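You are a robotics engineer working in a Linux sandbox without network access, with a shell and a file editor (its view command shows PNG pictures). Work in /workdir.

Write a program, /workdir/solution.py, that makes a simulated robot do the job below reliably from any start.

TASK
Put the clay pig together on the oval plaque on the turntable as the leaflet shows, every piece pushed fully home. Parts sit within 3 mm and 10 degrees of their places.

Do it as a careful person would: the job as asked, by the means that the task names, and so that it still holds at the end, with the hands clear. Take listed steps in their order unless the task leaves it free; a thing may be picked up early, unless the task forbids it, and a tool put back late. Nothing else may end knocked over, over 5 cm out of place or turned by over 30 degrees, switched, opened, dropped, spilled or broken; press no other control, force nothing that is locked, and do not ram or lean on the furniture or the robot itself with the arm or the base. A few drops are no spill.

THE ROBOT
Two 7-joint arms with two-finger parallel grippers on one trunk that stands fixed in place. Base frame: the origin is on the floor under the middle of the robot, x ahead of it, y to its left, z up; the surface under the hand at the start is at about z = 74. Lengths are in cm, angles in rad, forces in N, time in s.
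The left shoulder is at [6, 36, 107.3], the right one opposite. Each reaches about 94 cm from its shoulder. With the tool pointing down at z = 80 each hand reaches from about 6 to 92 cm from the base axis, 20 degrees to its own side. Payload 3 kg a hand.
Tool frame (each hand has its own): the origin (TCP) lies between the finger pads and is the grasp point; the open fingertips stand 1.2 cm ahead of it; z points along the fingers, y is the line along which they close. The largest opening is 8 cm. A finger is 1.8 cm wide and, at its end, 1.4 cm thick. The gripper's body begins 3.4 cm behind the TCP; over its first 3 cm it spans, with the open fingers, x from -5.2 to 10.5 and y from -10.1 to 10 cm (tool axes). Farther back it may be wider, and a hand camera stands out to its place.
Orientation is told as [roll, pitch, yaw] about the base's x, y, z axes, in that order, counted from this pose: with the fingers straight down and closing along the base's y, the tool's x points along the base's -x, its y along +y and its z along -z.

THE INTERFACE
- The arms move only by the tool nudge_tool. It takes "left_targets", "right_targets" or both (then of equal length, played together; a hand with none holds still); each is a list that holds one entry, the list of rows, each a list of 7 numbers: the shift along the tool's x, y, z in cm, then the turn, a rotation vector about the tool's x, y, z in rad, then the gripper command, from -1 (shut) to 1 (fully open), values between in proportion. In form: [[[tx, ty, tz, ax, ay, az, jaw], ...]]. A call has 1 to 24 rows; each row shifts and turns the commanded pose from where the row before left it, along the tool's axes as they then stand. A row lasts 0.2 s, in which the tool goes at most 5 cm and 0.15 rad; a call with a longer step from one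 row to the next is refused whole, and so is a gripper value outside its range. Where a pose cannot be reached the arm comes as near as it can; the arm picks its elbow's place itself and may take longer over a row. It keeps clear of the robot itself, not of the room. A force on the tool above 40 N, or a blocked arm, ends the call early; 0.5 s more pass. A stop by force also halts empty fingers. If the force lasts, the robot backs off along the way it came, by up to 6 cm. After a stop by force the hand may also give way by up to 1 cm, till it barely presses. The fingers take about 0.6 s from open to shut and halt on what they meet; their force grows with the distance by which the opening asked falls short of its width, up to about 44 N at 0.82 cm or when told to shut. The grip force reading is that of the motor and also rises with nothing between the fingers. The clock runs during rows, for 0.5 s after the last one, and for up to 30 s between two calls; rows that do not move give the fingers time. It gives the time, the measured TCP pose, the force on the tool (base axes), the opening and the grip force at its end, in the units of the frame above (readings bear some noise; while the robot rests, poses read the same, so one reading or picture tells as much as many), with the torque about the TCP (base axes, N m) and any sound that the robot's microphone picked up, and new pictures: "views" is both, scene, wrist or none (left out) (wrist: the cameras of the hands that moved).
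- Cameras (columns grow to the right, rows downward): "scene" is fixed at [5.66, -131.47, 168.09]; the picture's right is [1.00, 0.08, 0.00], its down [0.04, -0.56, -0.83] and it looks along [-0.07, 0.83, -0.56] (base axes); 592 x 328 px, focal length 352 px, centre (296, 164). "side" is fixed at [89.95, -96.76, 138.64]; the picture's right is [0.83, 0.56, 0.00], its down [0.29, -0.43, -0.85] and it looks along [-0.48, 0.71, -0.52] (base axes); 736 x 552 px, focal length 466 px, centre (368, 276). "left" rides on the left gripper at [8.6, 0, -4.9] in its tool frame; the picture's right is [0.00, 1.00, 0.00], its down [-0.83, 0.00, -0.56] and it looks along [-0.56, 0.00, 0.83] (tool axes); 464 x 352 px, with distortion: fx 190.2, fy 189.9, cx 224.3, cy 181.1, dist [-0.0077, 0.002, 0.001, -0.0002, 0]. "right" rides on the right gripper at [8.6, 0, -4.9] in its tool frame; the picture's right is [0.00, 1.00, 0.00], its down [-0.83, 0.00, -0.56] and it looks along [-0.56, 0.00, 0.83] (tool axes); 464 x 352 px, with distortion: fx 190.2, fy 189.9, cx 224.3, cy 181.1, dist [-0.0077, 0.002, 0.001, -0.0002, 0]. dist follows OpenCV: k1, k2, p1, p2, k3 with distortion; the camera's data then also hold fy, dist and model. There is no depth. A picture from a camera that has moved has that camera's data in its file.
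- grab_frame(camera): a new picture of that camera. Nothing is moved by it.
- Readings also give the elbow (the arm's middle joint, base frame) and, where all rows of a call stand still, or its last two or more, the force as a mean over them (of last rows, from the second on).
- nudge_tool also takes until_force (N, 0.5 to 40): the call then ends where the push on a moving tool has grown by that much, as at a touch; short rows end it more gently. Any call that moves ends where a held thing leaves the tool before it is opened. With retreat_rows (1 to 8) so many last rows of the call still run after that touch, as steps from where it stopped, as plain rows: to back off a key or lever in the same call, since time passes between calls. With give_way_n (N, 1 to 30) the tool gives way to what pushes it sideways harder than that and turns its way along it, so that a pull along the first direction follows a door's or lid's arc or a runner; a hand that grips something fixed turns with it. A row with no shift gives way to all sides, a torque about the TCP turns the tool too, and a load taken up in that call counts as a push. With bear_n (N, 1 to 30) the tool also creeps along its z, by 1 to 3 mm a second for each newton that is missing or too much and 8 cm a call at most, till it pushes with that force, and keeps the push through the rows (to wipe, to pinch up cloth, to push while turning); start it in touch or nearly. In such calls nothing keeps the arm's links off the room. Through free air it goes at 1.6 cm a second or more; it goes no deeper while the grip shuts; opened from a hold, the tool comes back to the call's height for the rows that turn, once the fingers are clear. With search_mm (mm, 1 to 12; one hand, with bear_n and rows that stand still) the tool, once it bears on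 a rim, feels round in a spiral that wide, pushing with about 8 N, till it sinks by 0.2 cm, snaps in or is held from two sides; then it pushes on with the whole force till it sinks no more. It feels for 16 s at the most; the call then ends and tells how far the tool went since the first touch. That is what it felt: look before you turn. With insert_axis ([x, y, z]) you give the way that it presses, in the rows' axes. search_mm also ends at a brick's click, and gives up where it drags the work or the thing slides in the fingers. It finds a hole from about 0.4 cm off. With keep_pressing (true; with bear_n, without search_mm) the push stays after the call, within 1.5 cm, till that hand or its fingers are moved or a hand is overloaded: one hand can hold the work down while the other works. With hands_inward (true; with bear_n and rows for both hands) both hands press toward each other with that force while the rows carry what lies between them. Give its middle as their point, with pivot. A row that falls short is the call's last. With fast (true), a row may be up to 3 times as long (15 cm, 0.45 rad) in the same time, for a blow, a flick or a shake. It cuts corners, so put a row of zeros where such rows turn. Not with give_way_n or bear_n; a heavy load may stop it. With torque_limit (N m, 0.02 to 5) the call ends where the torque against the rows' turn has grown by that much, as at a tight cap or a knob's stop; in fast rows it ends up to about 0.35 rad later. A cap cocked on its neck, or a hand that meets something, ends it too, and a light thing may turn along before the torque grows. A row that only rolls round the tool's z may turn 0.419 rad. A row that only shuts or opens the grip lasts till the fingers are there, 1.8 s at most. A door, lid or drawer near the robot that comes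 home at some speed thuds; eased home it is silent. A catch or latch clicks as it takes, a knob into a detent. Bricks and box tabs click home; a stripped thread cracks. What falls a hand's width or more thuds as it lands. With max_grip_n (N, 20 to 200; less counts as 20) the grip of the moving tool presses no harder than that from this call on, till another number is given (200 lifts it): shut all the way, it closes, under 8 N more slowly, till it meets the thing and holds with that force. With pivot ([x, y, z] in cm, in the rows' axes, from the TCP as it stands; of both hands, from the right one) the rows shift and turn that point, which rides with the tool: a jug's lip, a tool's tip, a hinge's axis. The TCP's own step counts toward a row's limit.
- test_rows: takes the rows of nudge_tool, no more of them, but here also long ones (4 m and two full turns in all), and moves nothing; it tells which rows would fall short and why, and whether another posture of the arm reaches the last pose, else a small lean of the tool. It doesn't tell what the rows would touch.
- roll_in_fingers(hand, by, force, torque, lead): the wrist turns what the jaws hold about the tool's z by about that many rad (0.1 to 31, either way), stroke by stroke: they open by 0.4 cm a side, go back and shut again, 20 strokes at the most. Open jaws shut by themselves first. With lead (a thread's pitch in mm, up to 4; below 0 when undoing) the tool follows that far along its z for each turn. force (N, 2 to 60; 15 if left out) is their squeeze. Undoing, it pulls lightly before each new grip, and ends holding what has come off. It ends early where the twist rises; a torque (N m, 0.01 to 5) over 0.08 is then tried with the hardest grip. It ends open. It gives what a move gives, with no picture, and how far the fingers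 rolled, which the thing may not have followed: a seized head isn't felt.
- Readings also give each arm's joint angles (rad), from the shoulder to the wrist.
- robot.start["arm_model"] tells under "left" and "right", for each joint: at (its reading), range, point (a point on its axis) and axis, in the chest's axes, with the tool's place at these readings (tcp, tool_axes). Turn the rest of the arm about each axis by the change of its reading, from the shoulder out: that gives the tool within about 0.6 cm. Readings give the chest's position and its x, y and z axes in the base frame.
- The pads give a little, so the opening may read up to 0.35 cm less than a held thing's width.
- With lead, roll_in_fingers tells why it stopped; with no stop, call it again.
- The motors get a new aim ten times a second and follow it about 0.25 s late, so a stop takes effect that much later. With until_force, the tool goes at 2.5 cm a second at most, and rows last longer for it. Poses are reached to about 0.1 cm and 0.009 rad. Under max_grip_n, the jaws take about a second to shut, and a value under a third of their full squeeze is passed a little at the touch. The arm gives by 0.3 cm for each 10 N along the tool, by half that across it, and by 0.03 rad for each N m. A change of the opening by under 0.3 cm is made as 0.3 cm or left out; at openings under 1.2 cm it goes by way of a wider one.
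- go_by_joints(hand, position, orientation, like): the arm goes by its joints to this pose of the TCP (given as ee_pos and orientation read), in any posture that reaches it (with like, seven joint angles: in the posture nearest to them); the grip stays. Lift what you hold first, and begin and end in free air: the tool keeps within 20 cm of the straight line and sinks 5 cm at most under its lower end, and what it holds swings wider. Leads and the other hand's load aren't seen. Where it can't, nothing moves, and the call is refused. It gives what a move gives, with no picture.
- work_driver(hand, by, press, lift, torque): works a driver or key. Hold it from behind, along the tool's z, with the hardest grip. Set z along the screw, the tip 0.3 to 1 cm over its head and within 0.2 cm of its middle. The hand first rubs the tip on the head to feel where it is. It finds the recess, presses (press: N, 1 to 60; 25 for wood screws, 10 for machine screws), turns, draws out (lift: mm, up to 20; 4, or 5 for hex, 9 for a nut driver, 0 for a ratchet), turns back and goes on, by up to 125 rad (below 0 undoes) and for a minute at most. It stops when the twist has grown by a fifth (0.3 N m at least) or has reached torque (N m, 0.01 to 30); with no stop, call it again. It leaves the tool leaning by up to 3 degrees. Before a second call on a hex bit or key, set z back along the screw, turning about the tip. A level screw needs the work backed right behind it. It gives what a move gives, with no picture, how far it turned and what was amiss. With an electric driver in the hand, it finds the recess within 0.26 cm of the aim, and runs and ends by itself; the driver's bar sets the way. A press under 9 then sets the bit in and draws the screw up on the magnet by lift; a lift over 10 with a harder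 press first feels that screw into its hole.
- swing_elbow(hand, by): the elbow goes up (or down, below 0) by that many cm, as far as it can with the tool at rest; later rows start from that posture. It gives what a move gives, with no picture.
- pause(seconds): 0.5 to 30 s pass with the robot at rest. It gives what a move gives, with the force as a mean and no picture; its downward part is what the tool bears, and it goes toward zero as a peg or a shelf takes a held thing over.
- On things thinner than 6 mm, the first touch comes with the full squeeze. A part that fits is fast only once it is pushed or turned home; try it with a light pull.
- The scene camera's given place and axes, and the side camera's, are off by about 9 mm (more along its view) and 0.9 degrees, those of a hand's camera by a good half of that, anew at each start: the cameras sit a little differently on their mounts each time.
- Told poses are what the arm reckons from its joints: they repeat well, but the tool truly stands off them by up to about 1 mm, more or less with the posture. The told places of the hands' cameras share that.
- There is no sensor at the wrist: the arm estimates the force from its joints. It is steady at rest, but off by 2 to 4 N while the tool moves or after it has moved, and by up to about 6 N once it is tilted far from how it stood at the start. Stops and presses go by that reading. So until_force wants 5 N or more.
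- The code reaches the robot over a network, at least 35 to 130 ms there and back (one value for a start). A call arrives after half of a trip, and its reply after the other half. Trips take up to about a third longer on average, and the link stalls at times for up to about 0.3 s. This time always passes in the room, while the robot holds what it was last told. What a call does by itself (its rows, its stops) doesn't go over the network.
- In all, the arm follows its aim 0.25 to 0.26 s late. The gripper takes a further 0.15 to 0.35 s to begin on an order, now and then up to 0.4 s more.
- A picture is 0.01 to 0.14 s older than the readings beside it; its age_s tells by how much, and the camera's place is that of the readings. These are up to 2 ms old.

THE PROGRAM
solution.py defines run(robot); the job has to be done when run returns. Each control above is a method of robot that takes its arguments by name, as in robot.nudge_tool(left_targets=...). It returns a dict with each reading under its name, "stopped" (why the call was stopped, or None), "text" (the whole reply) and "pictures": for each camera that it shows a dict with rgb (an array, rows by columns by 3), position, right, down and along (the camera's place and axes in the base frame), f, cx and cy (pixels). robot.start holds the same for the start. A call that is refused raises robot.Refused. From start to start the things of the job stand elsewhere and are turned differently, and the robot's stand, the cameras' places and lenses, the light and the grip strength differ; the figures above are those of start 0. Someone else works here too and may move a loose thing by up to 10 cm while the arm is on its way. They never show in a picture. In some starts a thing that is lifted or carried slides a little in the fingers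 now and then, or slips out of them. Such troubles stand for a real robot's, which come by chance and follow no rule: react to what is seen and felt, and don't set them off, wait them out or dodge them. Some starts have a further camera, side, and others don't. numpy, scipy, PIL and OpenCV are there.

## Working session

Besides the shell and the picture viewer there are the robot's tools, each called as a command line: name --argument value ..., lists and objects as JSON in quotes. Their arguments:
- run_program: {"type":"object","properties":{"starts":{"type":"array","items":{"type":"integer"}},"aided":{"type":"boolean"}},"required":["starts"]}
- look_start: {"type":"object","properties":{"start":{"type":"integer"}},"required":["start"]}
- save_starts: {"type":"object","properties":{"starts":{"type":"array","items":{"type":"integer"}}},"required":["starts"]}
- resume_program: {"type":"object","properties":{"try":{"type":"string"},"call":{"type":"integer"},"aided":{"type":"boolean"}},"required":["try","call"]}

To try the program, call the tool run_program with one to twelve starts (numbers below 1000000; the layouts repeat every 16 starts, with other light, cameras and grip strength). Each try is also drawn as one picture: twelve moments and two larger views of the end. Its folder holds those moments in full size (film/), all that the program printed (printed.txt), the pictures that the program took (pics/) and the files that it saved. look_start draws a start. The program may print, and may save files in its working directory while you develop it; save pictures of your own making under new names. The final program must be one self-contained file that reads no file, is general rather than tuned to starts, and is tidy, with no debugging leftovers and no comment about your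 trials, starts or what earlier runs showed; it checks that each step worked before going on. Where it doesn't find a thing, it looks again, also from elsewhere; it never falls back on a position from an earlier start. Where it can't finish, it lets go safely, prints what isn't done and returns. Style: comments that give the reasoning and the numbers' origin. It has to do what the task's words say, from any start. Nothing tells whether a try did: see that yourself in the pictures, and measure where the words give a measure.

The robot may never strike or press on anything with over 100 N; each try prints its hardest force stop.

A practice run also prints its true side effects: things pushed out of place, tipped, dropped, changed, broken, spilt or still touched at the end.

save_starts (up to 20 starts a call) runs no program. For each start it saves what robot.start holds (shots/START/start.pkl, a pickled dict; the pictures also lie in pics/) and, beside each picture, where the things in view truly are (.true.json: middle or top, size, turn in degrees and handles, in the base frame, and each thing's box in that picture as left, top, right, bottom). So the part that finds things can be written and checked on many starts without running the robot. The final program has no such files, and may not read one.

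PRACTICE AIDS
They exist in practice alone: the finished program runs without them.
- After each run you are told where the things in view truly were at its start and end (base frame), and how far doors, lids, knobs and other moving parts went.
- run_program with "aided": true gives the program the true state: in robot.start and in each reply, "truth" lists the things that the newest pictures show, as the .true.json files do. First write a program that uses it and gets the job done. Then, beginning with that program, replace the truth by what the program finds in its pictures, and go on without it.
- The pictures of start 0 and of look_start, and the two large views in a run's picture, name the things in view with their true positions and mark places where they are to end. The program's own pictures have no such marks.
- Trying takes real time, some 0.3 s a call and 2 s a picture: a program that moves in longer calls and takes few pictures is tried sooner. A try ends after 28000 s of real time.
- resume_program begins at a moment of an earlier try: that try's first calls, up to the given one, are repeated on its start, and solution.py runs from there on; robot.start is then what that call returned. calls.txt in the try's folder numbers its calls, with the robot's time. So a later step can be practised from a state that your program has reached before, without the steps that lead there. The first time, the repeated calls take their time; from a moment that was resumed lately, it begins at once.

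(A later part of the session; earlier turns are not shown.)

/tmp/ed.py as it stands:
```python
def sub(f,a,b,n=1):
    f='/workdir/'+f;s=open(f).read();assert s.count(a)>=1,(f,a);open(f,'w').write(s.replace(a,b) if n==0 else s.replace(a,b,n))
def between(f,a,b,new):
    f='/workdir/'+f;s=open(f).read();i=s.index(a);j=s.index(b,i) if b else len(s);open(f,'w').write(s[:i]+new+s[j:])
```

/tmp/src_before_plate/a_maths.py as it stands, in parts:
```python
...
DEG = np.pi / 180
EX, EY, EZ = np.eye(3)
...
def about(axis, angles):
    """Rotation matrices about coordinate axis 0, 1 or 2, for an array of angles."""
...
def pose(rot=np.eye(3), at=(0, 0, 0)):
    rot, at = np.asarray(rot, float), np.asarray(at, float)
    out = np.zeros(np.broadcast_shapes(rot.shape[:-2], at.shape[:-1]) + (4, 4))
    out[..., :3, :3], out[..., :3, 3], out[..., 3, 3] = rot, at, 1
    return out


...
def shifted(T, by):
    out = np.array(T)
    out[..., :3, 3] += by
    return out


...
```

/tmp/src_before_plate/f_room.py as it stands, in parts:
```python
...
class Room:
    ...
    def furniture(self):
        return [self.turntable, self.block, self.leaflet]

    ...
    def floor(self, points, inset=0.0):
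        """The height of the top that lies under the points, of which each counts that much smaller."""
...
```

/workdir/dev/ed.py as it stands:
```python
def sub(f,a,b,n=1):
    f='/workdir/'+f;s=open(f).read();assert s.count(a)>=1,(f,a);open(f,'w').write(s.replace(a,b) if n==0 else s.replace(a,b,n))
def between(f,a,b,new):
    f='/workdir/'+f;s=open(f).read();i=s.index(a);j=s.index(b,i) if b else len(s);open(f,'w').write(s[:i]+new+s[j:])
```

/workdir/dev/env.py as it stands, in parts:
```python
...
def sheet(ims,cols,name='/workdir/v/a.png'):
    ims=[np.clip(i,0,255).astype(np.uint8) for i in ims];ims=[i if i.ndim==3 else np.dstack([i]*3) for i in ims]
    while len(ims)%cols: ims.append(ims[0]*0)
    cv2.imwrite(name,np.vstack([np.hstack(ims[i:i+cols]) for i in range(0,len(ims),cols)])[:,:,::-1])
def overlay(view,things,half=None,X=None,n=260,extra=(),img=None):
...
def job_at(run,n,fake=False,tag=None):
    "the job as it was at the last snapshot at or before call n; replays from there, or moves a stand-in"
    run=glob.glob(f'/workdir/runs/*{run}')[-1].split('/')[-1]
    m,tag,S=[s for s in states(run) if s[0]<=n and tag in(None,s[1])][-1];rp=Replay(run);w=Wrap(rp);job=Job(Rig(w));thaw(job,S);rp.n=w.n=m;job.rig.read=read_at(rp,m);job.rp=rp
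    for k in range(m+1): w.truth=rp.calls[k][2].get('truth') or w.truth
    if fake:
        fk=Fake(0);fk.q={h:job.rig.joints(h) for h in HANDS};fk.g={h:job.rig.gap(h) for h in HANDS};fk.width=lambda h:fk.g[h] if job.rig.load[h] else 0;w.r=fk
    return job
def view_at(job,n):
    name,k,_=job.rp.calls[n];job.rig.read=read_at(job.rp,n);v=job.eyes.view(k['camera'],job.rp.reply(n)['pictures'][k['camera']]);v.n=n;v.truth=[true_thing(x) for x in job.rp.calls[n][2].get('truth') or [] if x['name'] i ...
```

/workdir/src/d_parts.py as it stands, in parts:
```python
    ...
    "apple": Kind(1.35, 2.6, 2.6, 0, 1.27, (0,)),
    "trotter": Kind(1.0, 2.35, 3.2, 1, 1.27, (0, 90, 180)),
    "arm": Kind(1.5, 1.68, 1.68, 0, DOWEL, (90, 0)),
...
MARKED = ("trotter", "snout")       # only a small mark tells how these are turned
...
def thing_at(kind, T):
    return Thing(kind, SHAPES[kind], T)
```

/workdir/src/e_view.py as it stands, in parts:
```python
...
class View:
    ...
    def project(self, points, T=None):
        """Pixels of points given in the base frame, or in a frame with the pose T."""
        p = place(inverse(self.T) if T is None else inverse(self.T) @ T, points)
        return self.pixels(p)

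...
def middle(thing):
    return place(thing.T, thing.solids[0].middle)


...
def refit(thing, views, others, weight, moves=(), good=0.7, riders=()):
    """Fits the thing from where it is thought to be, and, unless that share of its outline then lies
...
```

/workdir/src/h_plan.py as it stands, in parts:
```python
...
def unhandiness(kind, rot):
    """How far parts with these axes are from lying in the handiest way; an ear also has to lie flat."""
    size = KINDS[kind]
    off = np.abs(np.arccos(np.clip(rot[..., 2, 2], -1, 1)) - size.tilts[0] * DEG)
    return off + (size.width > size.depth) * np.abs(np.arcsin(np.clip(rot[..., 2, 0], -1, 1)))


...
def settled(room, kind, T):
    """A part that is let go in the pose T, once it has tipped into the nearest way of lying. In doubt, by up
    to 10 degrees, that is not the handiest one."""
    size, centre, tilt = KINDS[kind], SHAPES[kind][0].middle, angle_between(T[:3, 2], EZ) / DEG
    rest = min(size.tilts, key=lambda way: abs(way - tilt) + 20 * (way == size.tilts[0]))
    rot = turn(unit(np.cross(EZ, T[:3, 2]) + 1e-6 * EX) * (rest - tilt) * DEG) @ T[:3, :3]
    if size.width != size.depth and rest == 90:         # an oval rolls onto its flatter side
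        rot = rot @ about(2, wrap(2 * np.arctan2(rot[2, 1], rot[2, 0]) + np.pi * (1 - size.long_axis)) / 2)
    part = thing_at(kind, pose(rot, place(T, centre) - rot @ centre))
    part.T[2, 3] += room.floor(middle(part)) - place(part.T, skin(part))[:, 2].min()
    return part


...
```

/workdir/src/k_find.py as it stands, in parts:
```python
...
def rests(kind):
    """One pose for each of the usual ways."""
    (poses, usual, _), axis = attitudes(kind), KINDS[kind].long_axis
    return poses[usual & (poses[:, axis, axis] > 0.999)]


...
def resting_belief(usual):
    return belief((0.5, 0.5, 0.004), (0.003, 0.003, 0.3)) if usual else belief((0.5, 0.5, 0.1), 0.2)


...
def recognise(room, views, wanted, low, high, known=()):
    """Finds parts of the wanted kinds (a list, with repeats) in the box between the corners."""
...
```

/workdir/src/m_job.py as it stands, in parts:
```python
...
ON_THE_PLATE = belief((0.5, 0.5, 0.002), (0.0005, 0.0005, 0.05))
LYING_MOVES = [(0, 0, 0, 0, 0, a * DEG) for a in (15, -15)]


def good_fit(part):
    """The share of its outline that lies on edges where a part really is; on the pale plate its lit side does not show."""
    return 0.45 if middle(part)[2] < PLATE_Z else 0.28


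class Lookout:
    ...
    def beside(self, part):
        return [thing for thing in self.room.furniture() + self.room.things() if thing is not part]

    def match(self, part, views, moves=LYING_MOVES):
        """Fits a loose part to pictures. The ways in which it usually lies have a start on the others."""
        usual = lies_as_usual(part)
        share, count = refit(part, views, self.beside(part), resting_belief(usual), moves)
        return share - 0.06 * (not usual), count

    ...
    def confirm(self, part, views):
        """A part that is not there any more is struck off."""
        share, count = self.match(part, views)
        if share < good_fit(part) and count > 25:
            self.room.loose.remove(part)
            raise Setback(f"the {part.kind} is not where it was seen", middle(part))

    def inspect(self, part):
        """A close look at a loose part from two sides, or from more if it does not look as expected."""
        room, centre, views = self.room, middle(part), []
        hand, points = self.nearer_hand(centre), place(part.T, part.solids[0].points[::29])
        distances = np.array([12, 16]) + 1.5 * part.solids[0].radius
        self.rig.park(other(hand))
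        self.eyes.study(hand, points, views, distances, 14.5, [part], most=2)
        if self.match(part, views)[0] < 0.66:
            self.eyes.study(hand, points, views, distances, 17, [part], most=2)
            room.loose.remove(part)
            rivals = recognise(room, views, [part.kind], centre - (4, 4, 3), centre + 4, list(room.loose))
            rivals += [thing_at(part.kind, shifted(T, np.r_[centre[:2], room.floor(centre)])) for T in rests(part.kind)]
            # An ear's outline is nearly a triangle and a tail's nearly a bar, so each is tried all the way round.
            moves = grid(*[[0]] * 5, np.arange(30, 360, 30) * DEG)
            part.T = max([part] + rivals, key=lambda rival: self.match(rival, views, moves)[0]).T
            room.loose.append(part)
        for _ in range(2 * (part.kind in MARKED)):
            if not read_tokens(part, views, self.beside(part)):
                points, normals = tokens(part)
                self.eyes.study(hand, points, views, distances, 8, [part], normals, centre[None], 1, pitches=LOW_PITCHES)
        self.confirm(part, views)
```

```bash
cd /workdir && for s in 9 3; do echo "--- $s"; ./lg 023_start$s | sed 's/<Step INJECT drop at/<INJ/g; s/the [a-z]* slipped out/slip/g' | cut -c1-1300; done; for s in 8 3 9; do grep -n "Error\|File" runs/023_start$s/log.txt | head -12; done
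```

```text
--- 9

body@0: parts @44 insp mo:l4.1 @58 se:c0.9 x68**** v488/3 ok [0 0 0] 0d
apple@80: insp mo:l4.2 @101 se:c1.2 <INJ [53.66 -16.53 85.18]> <Step 2: slip> @105 sear parts['apple'] @118 PLATE parts @130 insp mo:l3.3 @146 se:c0.8 x106**** v615/1 ok [0 0 1] 0d
trotter@168: insp insp mo:l5.2 mo:- @190 se:c1.0 <INJ [53.94 -17.08 86.92]> <Step 3: slip> @194 sear parts['trotter'] @207 mo:- make sh:l12.1 sh:l25.7 <Step 3: the trotter is not where it was seen> @213 sear parts['trotter'] @217 insp mo:- make sh:l11.6 sh:l25.0 <Step 3: the trotter is not where it was seen> @233 sear parts['trotter'] @237 insp <Step 3: the trotter is not where it was seen> @247 sear parts['trotter'] @252 insp <Step 3: the trotter is not where it was seen> @262 sear parts['trotter'] @267 PLATE parts['trotter', 'arm', 'arm', 'collar', 'tail', 'head', 'snout', 'ear', 'ear', 'hat'] @279 insp mo:r8.7 @293 se:c0.9 x104**** v184/1 ok [0 0 0] 0d
trotter@316: PROV @319 PLATE parts['trotter', 'arm', 'arm', 'collar', 'tail', 'head', 'snout', 'ear', 'ear', 'hat'] @332 parts @388 insp mo:- make mo:l5.7 sh:l15.6 lay @411 insp mo:- make mo:l5.7 sh:l9.5 layF @430 insp mo:- make sh:l10.6 sh:l25.9 lay sear parts @455 insp mo:- make sh:l9.5 sh:l25.1 lay sear parts @478 insp mo:r9.8 @494 se:c2.8 <INJ [54.1 -6.66 87.45]> <Step 4: slip> @499 sear parts['trotter'] @513 PLATE parts @533 parts['trotter'] @576 PLATE parts @591 insp mo:- make mo:l5.6 sh:r13.6 lay @613 insp mo:- make sh:l9.9 sh:l25.1 lay sear parts @639 insp mo:- make sh:l11.9 sh:l25.1 lay sear parts @665 insp mo:- make mo:l5.7 sh:l10.9 layF @686 insp mo:l6.1 @702 se:c1.2 way_2.3s_None way_2.3s_None way_2.3s_None x107**** v118/0 ok [1 0 0] 0d
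arm@726: PROV @732 insp insp mo:- mo:- make mo:r7.9 sh:r3.8 layF @759 insp mo:- mo:r8.0 @771 se:c0.6 <INJ [60.43 -18.12 86.69]> <Step 5: slip> @775 sear parts['arm'] @783 mo:- make mo:- mo:- mo:r8.0 sh:r2.9 lay @798 insp mo:r8.1 @811 se:c0.6 x99****** v42/0 ok [2 -1 0] 6d
arm@840: PLATE parts @851 insp mo:r7.5 @866 se:c0.7 <INJ [60.98 -0.15 86.25]> <Step 6: slip> @870 sear parts @879 insp mo:l7.9 @894 se:c1.2 x110***** v0/0 v43/0 ok [-1 -2 0] 6d
collar@927: insp mo:l6.0 @940 se:c0.4 <INJ [68.59 -3.88 87.51]> <Step 7: slip> @943 sear parts['collar'] @962 PLATE parts @972 insp mo:r5.7 @984 se:c0.3 way_2.0s_None x50**** v711/3 ok [0 -1 0] 0d
tail@1006: insp mo:r3.8 @1021 se:c1.1 <INJ [68.26 -12.66 86.44]> <Step 8: slip> @1025 sear parts['tail'] @1034 PLATE parts @1044 insp mo:r3.6 <Step 8: the tail is not where it was seen> @1054 sear parts['tail'] @1066 PLATE parts @1077 insp mo:r3.6 <Step 8: the tail is not where it was seen> @1087 sear parts['tail'] @1094 PLATE parts @1105 insp mo:r3.6 <Step 8: the tail is not where it was seen> @1117 sear parts['tail', 'head', 'snout', 'ear', 'ear', 'hat'] @1124 PLATE parts['head', 'snout', 'ear', 'ear', 'hat'] @1135 insp mo:r3.6 @1151 se:c0.8 x82***** v0/0 v28/3 ok [1 1 0] 6d
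head@1181: PLATE parts['head', 'snout', 'ear', 'ear', 'hat'] @1194 parts @1236 insp mo:l0.6 @1249 se:c0.3 way_2.2s_None way_1.7s_None x64**** v839/5 ok [0 0 0] 0d
snout@1273: insp Nr-47? Nr29? Nr-47? Nr29? mo:- make mo:r7.1 sh:r9.7 Nr-49? lay Nr-28?F @1292 insp Nr-44 Nr-11? Nr0 Nr33? mo:r6.4 Nr20? @1303 se:- lay Nr6? @1308 insp Nr3 Nr-30? Nr0? Nr-33? mo:r7.7 Nr6? @1327 se:c0.7 <INJ [55.31 -1.09 86.05]> <Step 10: slip> @1332 sear parts['snout'] @1343 PLATE parts['snout'] @1360 parts['snout'] @1399 PLATE parts['snout'] @1417 parts['snout'] @1457 PLATE parts['snout'] @1476 parts['snout'] @1516
FINAL body [0 -1 0] 0d | apple [0 0 1] 0d | trotter [0 0 0] 0d | trotter [-1 0 0] 0d | arm [2 -1 0] 6d | arm [-1 -2 0] 6d | collar [0 -1 0] 0d | tail [1 1 0] 6d | head [0 0 0] 0d <END 9 2717.2 581.223470928>
--- 3

body@0: parts @41 insp mo:l4.2 @54 se:c0.6 x67****** v774/15 ok [0 0 0] 0d
apple@82: insp mo:l3.3 <Step 2: the apple is not where it was seen> @93 sear parts @102 insp mo:l4.7 @114 se:c0.8 <INJ [51.99 -3.47 86.56]> <Step 2: slip> @118 sear parts['apple'] @131 PLATE parts @143 insp mo:l3.2 @155 se:c1.0 x107**** v623/3 ok [0 0 1] 0d
trotter@177: insp insp mo:l6.4 mo:- @199 se:c1.0 <INJ [58.69 -18.04 87.49]> <Step 3: slip> @203 sear parts @214 insp mo:- mo:- make mo:- mo:- mo:l8.1 sh:l13.4 lay <Refused go_by_joints {'hand': 'left', 'position': [86.37, 21.74, 81.19], 'orientation': [-0.0, 0.94, -2.28], '> @246 insp mo:- mo:l8.2 @259 se:c2.5 x98**** v126/0 ok [-1 0 0] 0d
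trotter@283: PROV @288 mo:- make sh:r9.6 sh:r27.9 <Step 4: the trotter is not where it was seen> @292 sear parts @300 insp mo:- make sh:r9.6 sh:r28.2 lay sear parts @326 insp mo:- make mo:r5.6 sh:r9.6 lay @345 insp mo:r5.6 @359 se:c1.2 <INJ [50.71 -13.98 86.88]> <Step 4: slip> @363 sear parts['trotter'] @372 PLATE parts @383 insp mo:r6.4 @396 se:c1.7 x66****** v131/0 ok [0 0 0] 0d
arm@423: PROV @427 insp insp mo:r8.3 mo:- @446 se:c0.8 <INJ [65.05 -18.35 87.67]> <Step 5: slip> @449 sear parts['arm'] @457 mo:- make mo:- mo:- mo:r7.4 sh:r9.6 lay @471 insp mo:r7.5 @483 se:c0.5 way_1.7s_None x62***** v3/0 v37/0 ok [1 -2 1] 6d
arm@515: PLATE parts @531 insp mo:r8.0 @545 se:c0.6 <INJ [66.63 -18.42 87.31]> <Step 6: slip> @548 sear parts['arm'] @556 PLATE parts @566 insp mo:r7.4 @580 se:c0.6 x117***** v21/0 ok [-1 -1 0] 6d
collar@610: insp mo:l5.8 @625 se:c0.4 <INJ [59.64 -15.57 87.85]> <Step 7: slip> @629 sear parts['collar'] @643 PLATE parts @654 insp mo:- make mo:r5.8 sh:r29.1 <Step 7: the grip on the collar failed> @667 sear parts['collar'] @678 PLATE parts @690 insp mo:- make mo:r5.8 sh:r28.7 lay sear parts @713 insp mo:- make mo:r5.8 sh:r26.1 lay sear parts @736 insp mo:r3.6 @748 se:c0.8 x109***** v366/1 ok [0 1 0] 0d
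tail@776: insp mo:r10.1 @787 se:c0.8 <INJ [70.43 -6.19 86.03]> <Step 8: slip> @791 sear parts['tail'] @798 PLATE parts['tail'] @809 parts['tail'] @852 PLATE parts['tail'] @863 parts['tail'] @903 PLATE parts['tail'] @915 parts['tail'] @954
FINAL body [0 0 0] 0d | apple [0 0 1] 0d | trotter [0 0 0] 0d | trotter [0 0 0] 0d | arm [0 -1 1] 6d | arm [-1 -2 0] 8d | collar [0 1 0] 0d <END 7 1434.5 271.084611156>
```

```bash
cd /workdir && python3 - <<'EOF'
import re,glob
for d in sorted(glob.glob('/workdir/runs/023*')):
    L=open(d+'/log.txt').read().split('\n');out=[]
    for i,l in enumerate(L):
        if (l.startswith('   confirm') and float(re.findall(r'-?\d+\.\d*',l)[2])>81) or 'not where it was seen' in l:
            w=L[i-1].split();out.append(('X' if l[0]=='S' else '')+' '.join([w[1][:3]]+w[2:5]))
    print(d[-6:],' | '.join(out))
EOF
./lg 023_start9 207 267 -v | grep -v "^#" | cut -c1-150 | grep -v "refit" | head -40
```

```text
start3 Xapp 0.00 81 v1 | app 0.86 140 v2 | app 0.82 72 v1 | Xtro 0.43 50 v1 | tro 0.55 196 v3 | tro 0.38 60 v1 | arm 0.51 254 v3 | arm 0.42 78 v1 | arm 0.46 217 v3 | arm 0.37 76 v1 | col 0.83 128 v2 | col 0.70 74 v1 | col 0.89 201 v2 | col 0.78 89 v1
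start5 app 0.88 136 v2 | app 0.85 68 v1 | Xtro 0.00 64 v1 | tro 0.43 220 v3 | tro 0.57 74 v1 | tro 0.70 284 v4 | tro 0.48 73 v1 | arm 0.47 213 v3 | arm 0.46 77 v1 | arm 0.47 244 v3 | arm 0.50 66 v1 | col 0.90 232 v2 | col 0.87 112 v1 | tai 0.44 193 v3 | tai 0.36 62 v1
start8 app 0.80 136 v2 | app 0.82 59 v1 | tro 0.38 315 v4 | tro 0.46 76 v1 | tro 0.38 212 v3 | Xtro 0.24 69 v1 | tro 0.38 212 v3 | tro 0.48 78 v1 | arm 0.41 262 v3 | arm 0.44 71 v1 | col 0.86 254 v2 | col 0.82 109 v1
start9 app 0.83 147 v2 | app 0.81 61 v1 | Xtro 0.39 66 v1 | Xtro 0.38 66 v1 | Xtro 0.42 307 v4 | Xtro 0.43 324 v4 | tro 0.70 217 v3 | tro 0.55 71 v1 | tro 0.38 204 v3 | tro 0.37 70 v1 | arm 0.40 260 v3 | arm 0.44 69 v1 | col 0.87 242 v2 | col 0.82 96 v1 | tai 0.43 151 v3 | Xtai 0.11 32 v1 | tai 0.45 159 v3 | Xtai 0.17 32 v1 | tai 0.46 152 v3 | Xtai 0.14 32 v1 | tai 0.42 173 v3 | tai 0.64 61 v1
Step 3: the trotter is not where it was seen
== step 2 trotter call 213 t 346
-- search [array([43.09, 8.91, 75.1]), 11]
-- parts 1s missing ['trotter'] hea[67 24]t0 ear[59 -48]t90 arm[46 -41]t90 sno[51 -51]t180 tai[43 -40]t0 col[44 21]t178 hat[69 -39]t0 ear[53 -26]t90 a
== step 2 trotter call 217 t 351
-- inspect ['trotter']
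tokens False
tokens True
confirm trotter [42.77 8.92 75.1] [0 0 -1] [err trotter [0.4 0.2 -5.4] 149d x175]
plan_move 0.1s None
-- make_room [2]
plan_shift 0.8s left trotter c11.6 w3.3 op4.9 pick el63/az21/cam-159 c2.9 seat el40/az-129/cam-129 c0.7
plan_shift 1.5s left trotter c25.0 w2.5 op4.1 pick el63/az1/cam-179 c2.2 seat el36/az-149/cam-149 c1.6
Step 3: the trotter is not where it was seen
== step 2 trotter call 233 t 378
-- search [array([43.23, 9.03, 75.1]), 11]
-- parts 1s missing ['trotter'] hea[67 24]t0 ear[59 -48]t90 arm[46 -41]t90 sno[51 -51]t180 tai[43 -40]t0 col[44 21]t178 hat[69 -39]t0 ear[53 -26]t90 a
== step 2 trotter call 237 t 383
-- inspect ['trotter']
tokens False
tokens True
Step 3: the trotter is not where it was seen
== step 2 trotter call 247 t 400
-- search [array([42.82, 8.97, 75.1]), 11]
-- parts 1s missing ['trotter'] hea[67 24]t0 ear[59 -48]t90 arm[46 -41]t90 sno[51 -51]t180 tai[43 -40]t0 col[44 21]t178 hat[69 -39]t0 ear[53 -26]t90 a
== step 2 trotter call 252 t 408
-- inspect ['trotter']
tokens False
tokens True
Step 3: the trotter is not where it was seen
== step 2 trotter call 262 t 424
-- search [array([42.79, 8.91, 75.1]), 11]
-- parts 1s missing ['trotter'] hea[67 24]t0 ear[59 -48]t90 arm[46 -41]t90 sno[51 -51]t180 tai[43 -40]t0 col[44 21]t178 hat[69 -39]t0 ear[53 -26]t90 a
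== step 2 trotter call 267 t 432
-- search_plate []
```

```bash
cd /workdir && export OPENBLAS_NUM_THREADS=1 && cat > /tmp/s.py <<'EOF'
exec(open('/workdir/dev/env.py').read())
ims=[]
for run,a,b in (('023_start9',217,231),('023_start9',237,247),('023_start9',252,262),('018_start1',140,147),('021_start5',223,230)):
    job=job_at(run,a,tag='advance') if run[:3]=='023' else job_at(run,a,tag='advance');V=[view_at(job,n) for n in range(a+1,b+1) if job.rp.calls[n][0]=='grab_frame'][:4]
    t=min([t for t in V[0].truth if t.kind=='trotter'],key=lambda t:np.linalg.norm(V[0].project(middle(t))-(232,130)));X=middle(t)
    job.room.loose=[p for p in job.room.loose if np.linalg.norm(middle(p)-X)>2]
    res=[]
    for r in range(0,360,20):
        p=thing_at('trotter',t.T@pose(about(2,r*DEG)));res.append((job.match(p,V,())[0],r,p))
    s,r,p=max(res,key=lambda x:x[0]);print(run,a,len(V),f'{s:.2f}',r,middle(p),X,p.T[2,:3],t.T[2,:3])
    ims+=[overlay(v,[p],3,X,200,job.room.furniture()) for v in V]+[np.zeros((200,200,3))]*(4-len(V))
sheet(ims,4)
EOF
python3 /tmp/s.py
```

```text
023_start9 217 4 0.53 180 [42.78  8.96 75.7 ] [42.73  8.9  75.64] [ 0.01 -0.12  0.99] [0.   0.52 0.86]
023_start9 237 4 0.53 200 [42.84  8.95 75.69] [42.73  8.9  75.64] [-0.1  -0.17  0.98] [0.   0.52 0.86]
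023_start9 252 4 0.55 180 [42.81  8.92 75.74] [42.73  8.9  75.64] [-0.02 -0.14  0.99] [0.   0.52 0.86]
018_start1 140 3 0.64 180 [36.01  9.21 75.2 ] [35.99  9.12 75.06] [-0.42 -0.04 -0.9 ] [ 0.    0.53 -0.85]
021_start5 223 2 0.52 0 [75.3   7.42 76.06] [75.27  7.5  75.96] [-0.06  0.19 -0.98] [ 0.    0.53 -0.85]
```

View /workdir/v/a.png

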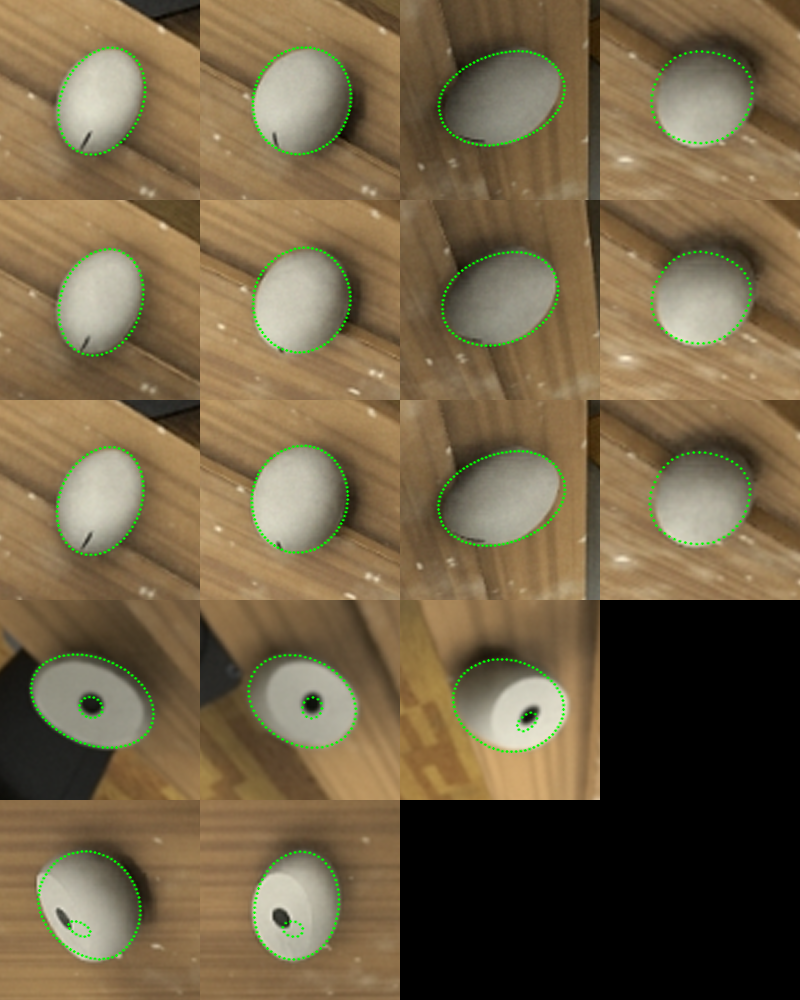

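```bash
cd /workdir && export OPENBLAS_NUM_THREADS=1 && cat > /tmp/e.py <<'EOF'
exec(open('/workdir/dev/ed.py').read())
f='src/m_job.py'
between(f,'''            room.loose.remove(part)
            rivals =''','''        for _ in range(2 * (part.kind in MARKED))''','''            self.reconsider(part, views)
''')
sub(f,'''    def inspect(self, part):''','''    def reconsider(self, part, views):
        """Tries all the ways in which the part may lie there, and keeps the one that fits best."""
        room, centre = self.room, middle(part)
        room.loose.remove(part)
        rivals = [part] + recognise(room, views, [part.kind], centre - (4, 4, 3), centre + 4, list(room.loose))
        rivals += [thing_at(part.kind, shifted(T, np.r_[centre[:2], room.floor(centre)])) for T in rests(part.kind)]
        # An ear's outline is nearly a triangle and a tail's nearly a bar, so each is tried all the way round.
        fits = [(self.match(rival, views, ALL_ROUND)[0], rival.T) for rival in rivals]
        for rival in rivals * 2 if max(share for share, _ in fits) < 0.6 else ():
            share, _ = refit(rival, views, self.beside(rival), resting_belief(False), LEANING)
            fits.append((share - 0.06, rival.T))
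        part.T = max(fits, key=lambda result: result[0])[1]
        room.loose.append(part)

    def inspect(self, part):''')
sub(f,'''        room, centre, views = self.room, middle(part), []
        hand, points''','''        centre, views = middle(part), []
        hand, points''')
sub(f,'''for a in (15, -15)]
''','''for a in (15, -15)]
ALL_ROUND = [(0, 0, 0, 0, 0, a * DEG) for a in range(30, 360, 30)]
LEANING = [(0, 0, 0.2, *(25 * DEG * about(2, a * DEG) @ EX)) for a in range(0, 360, 45)]    # on the board's edge, say
''')
sub('src/d_parts.py',"(0, 90, 180)),","(0, 90, 148, 180)),")
sub('src/h_plan.py','''in the handiest way; an ear also has to lie flat."""''','''in the handiest way; an oval's long axis also has to be level."""''')
sub('src/h_plan.py',"(size.width > size.depth) * np.abs(np.arcsin(np.clip(rot[..., 2, 0], -1, 1)))","(size.width != size.depth) * np.abs(np.arcsin(np.clip(rot[..., 2, size.long_axis], -1, 1)))")
sub('src/h_plan.py',"if size.width != size.depth and rest == 90:         #","if size.width != size.depth and 0 < rest < 180:     #")
EOF
python3 /tmp/e.py; cat > /tmp/s.py <<'EOF'
exec(open('/workdir/dev/env.py').read())
ims=[]
for run,a,b in (('023_start9',217,231),('023_start9',237,247),('023_start9',252,262),('018_start1',140,147),('021_start5',223,230)):
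    job=job_at(run,a,tag='advance') if run[:3]=='023' else job_at(run,a,tag='advance');V=[view_at(job,n) for n in range(a+1,b+1) if job.rp.calls[n][0]=='grab_frame'][:4]
    t=min([t for t in V[0].truth if t.kind=='trotter'],key=lambda t:np.linalg.norm(V[0].project(middle(t))-(232,130)));X=middle(t)
    p=[p for p in job.room.loose if np.linalg.norm(middle(p)-X)<2][0];c=time.process_time()
    job.reconsider(p,V);print(run,a,len(V),f'{time.process_time()-c:.0f}s {job.match(p,V,())[0]:.2f}',middle(p),X,p.T[2,:3],t.T[2,:3])
    ims+=[overlay(v,[p],3,X,200,job.room.furniture()) for v in V]+[np.zeros((200,200,3))]*(4-len(V))
sheet(ims,4)
EOF
python3 /tmp/s.py
```

```text
023_start9 217 4 12s 0.63 [42.62  8.99 75.65] [42.73  8.9  75.64] [0.2  0.45 0.87] [0.   0.52 0.86]
023_start9 237 4 12s 0.58 [42.72  9.   75.65] [42.73  8.9  75.64] [0.23 0.25 0.94] [0.   0.52 0.86]
023_start9 252 4 13s 0.63 [42.62  8.89 75.67] [42.73  8.9  75.64] [-0.06  0.54  0.84] [0.   0.52 0.86]
018_start1 140 3 4s 0.72 [35.99  9.15 75.18] [35.99  9.12 75.06] [-0.53  0.   -0.85] [ 0.    0.53 -0.85]
021_start5 223 2 2s 0.73 [75.36  7.49 76.08] [75.27  7.5  75.96] [-0.53 -0.   -0.85] [ 0.    0.53 -0.85]
```

```bash
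cd /workdir && python3 - <<'EOF'
import re,glob,collections
import numpy as np
D=collections.defaultdict(list)
for d in sorted(glob.glob('/workdir/runs/02[13]*')+glob.glob('/workdir/runs/018*')):
    L=open(d+'/log.txt').read().split('\n');out=[]
    for i,l in enumerate(L):
        if l.startswith('   confirm') and ' v1 ' in L[i-1] and float(re.findall(r'-?\d+\.\d*',l)[2])<81:
            w=L[i-1].split();D[w[1]].append((float(w[2]),int(w[3])))
for k,v in D.items():
    v=np.array(v);print(k,len(v),'share',np.percentile(v[:,0],[0,10,50]),'count',np.percentile(v[:,1],[0,10,50]))
EOF
```

```text
body 14 share [0.74  0.753 0.79 ] count [163.  168.5 173.5]
apple 13 share [0.75  0.762 0.82 ] count [59. 62. 70.]
trotter 69 share [0.47  0.558 0.72 ] count [49. 54. 66.]
arm 32 share [0.48  0.623 0.7  ] count [39.  53.1 65. ]
collar 13 share [0.75  0.764 0.8  ] count [ 59.   88.2 110. ]
tail 13 share [0.46  0.534 0.66 ] count [35.  43.4 61. ]
head 8 share [0.7   0.721 0.825] count [147.  147.7 174.5]
snout 11 share [0.55 0.59 0.76] count [56. 56. 67.]
ear 16 share [0.66  0.685 0.77 ] count [49.  54.  65.5]
hat 6 share [0.76  0.765 0.78 ] count [55.  58.5 63. ]
```

```bash
cd /workdir && export OPENBLAS_NUM_THREADS=1 && cat > /tmp/e.py <<'EOF'
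exec(open('/workdir/dev/ed.py').read())
f='src/m_job.py'
sub(f,'''"""A part that is not there any more is struck off."""''','''"""A part that is not there any more is struck off, if enough of it should be in sight to tell."""''')
sub(f,"if share < good_fit(part) and count > 25:","if share < good_fit(part) and count * good_fit(part) > 11:")
EOF
python3 /tmp/e.py; (LIMIT=500 python3 dev/t_off.py 2 &  LIMIT=500 python3 dev/t_off.py 1; wait); ./offlog 2 1 | cut -c1-260; mkdir -p bak/src_024; cp src/* bak/src_024; ./build_x e11
```

```text
2:  body x68 apple x105 trotter x115 trotter PROV sh:l12.9 sh:l18.9 sh:l17.2 sh:l15.5 sh:l15.6 sh:l12.0 sh:l29.0 lay sh:l12.9 lay x116 arm PROV w- w- x62 arm sh:- sh:r7.5 sh:- sh:r7.1 lay sh:r9.1 lay w- w- w- w- x28 collar w- w- x110 tail sh:r5.0 lay x114 head

1:  body x68 apple x105 trotter w- x68 trotter PROV sh:l14.0 sh:l9.5 sh:l30.2 lay sh:l10.6 lay w- x103 arm PROV x52 arm x42 collar x105 tail x114 head x114 snout x96 ear PROV x114 ear sh:r8.8 lay x50 hat x41 end look_ <END 13 866 120> 
```

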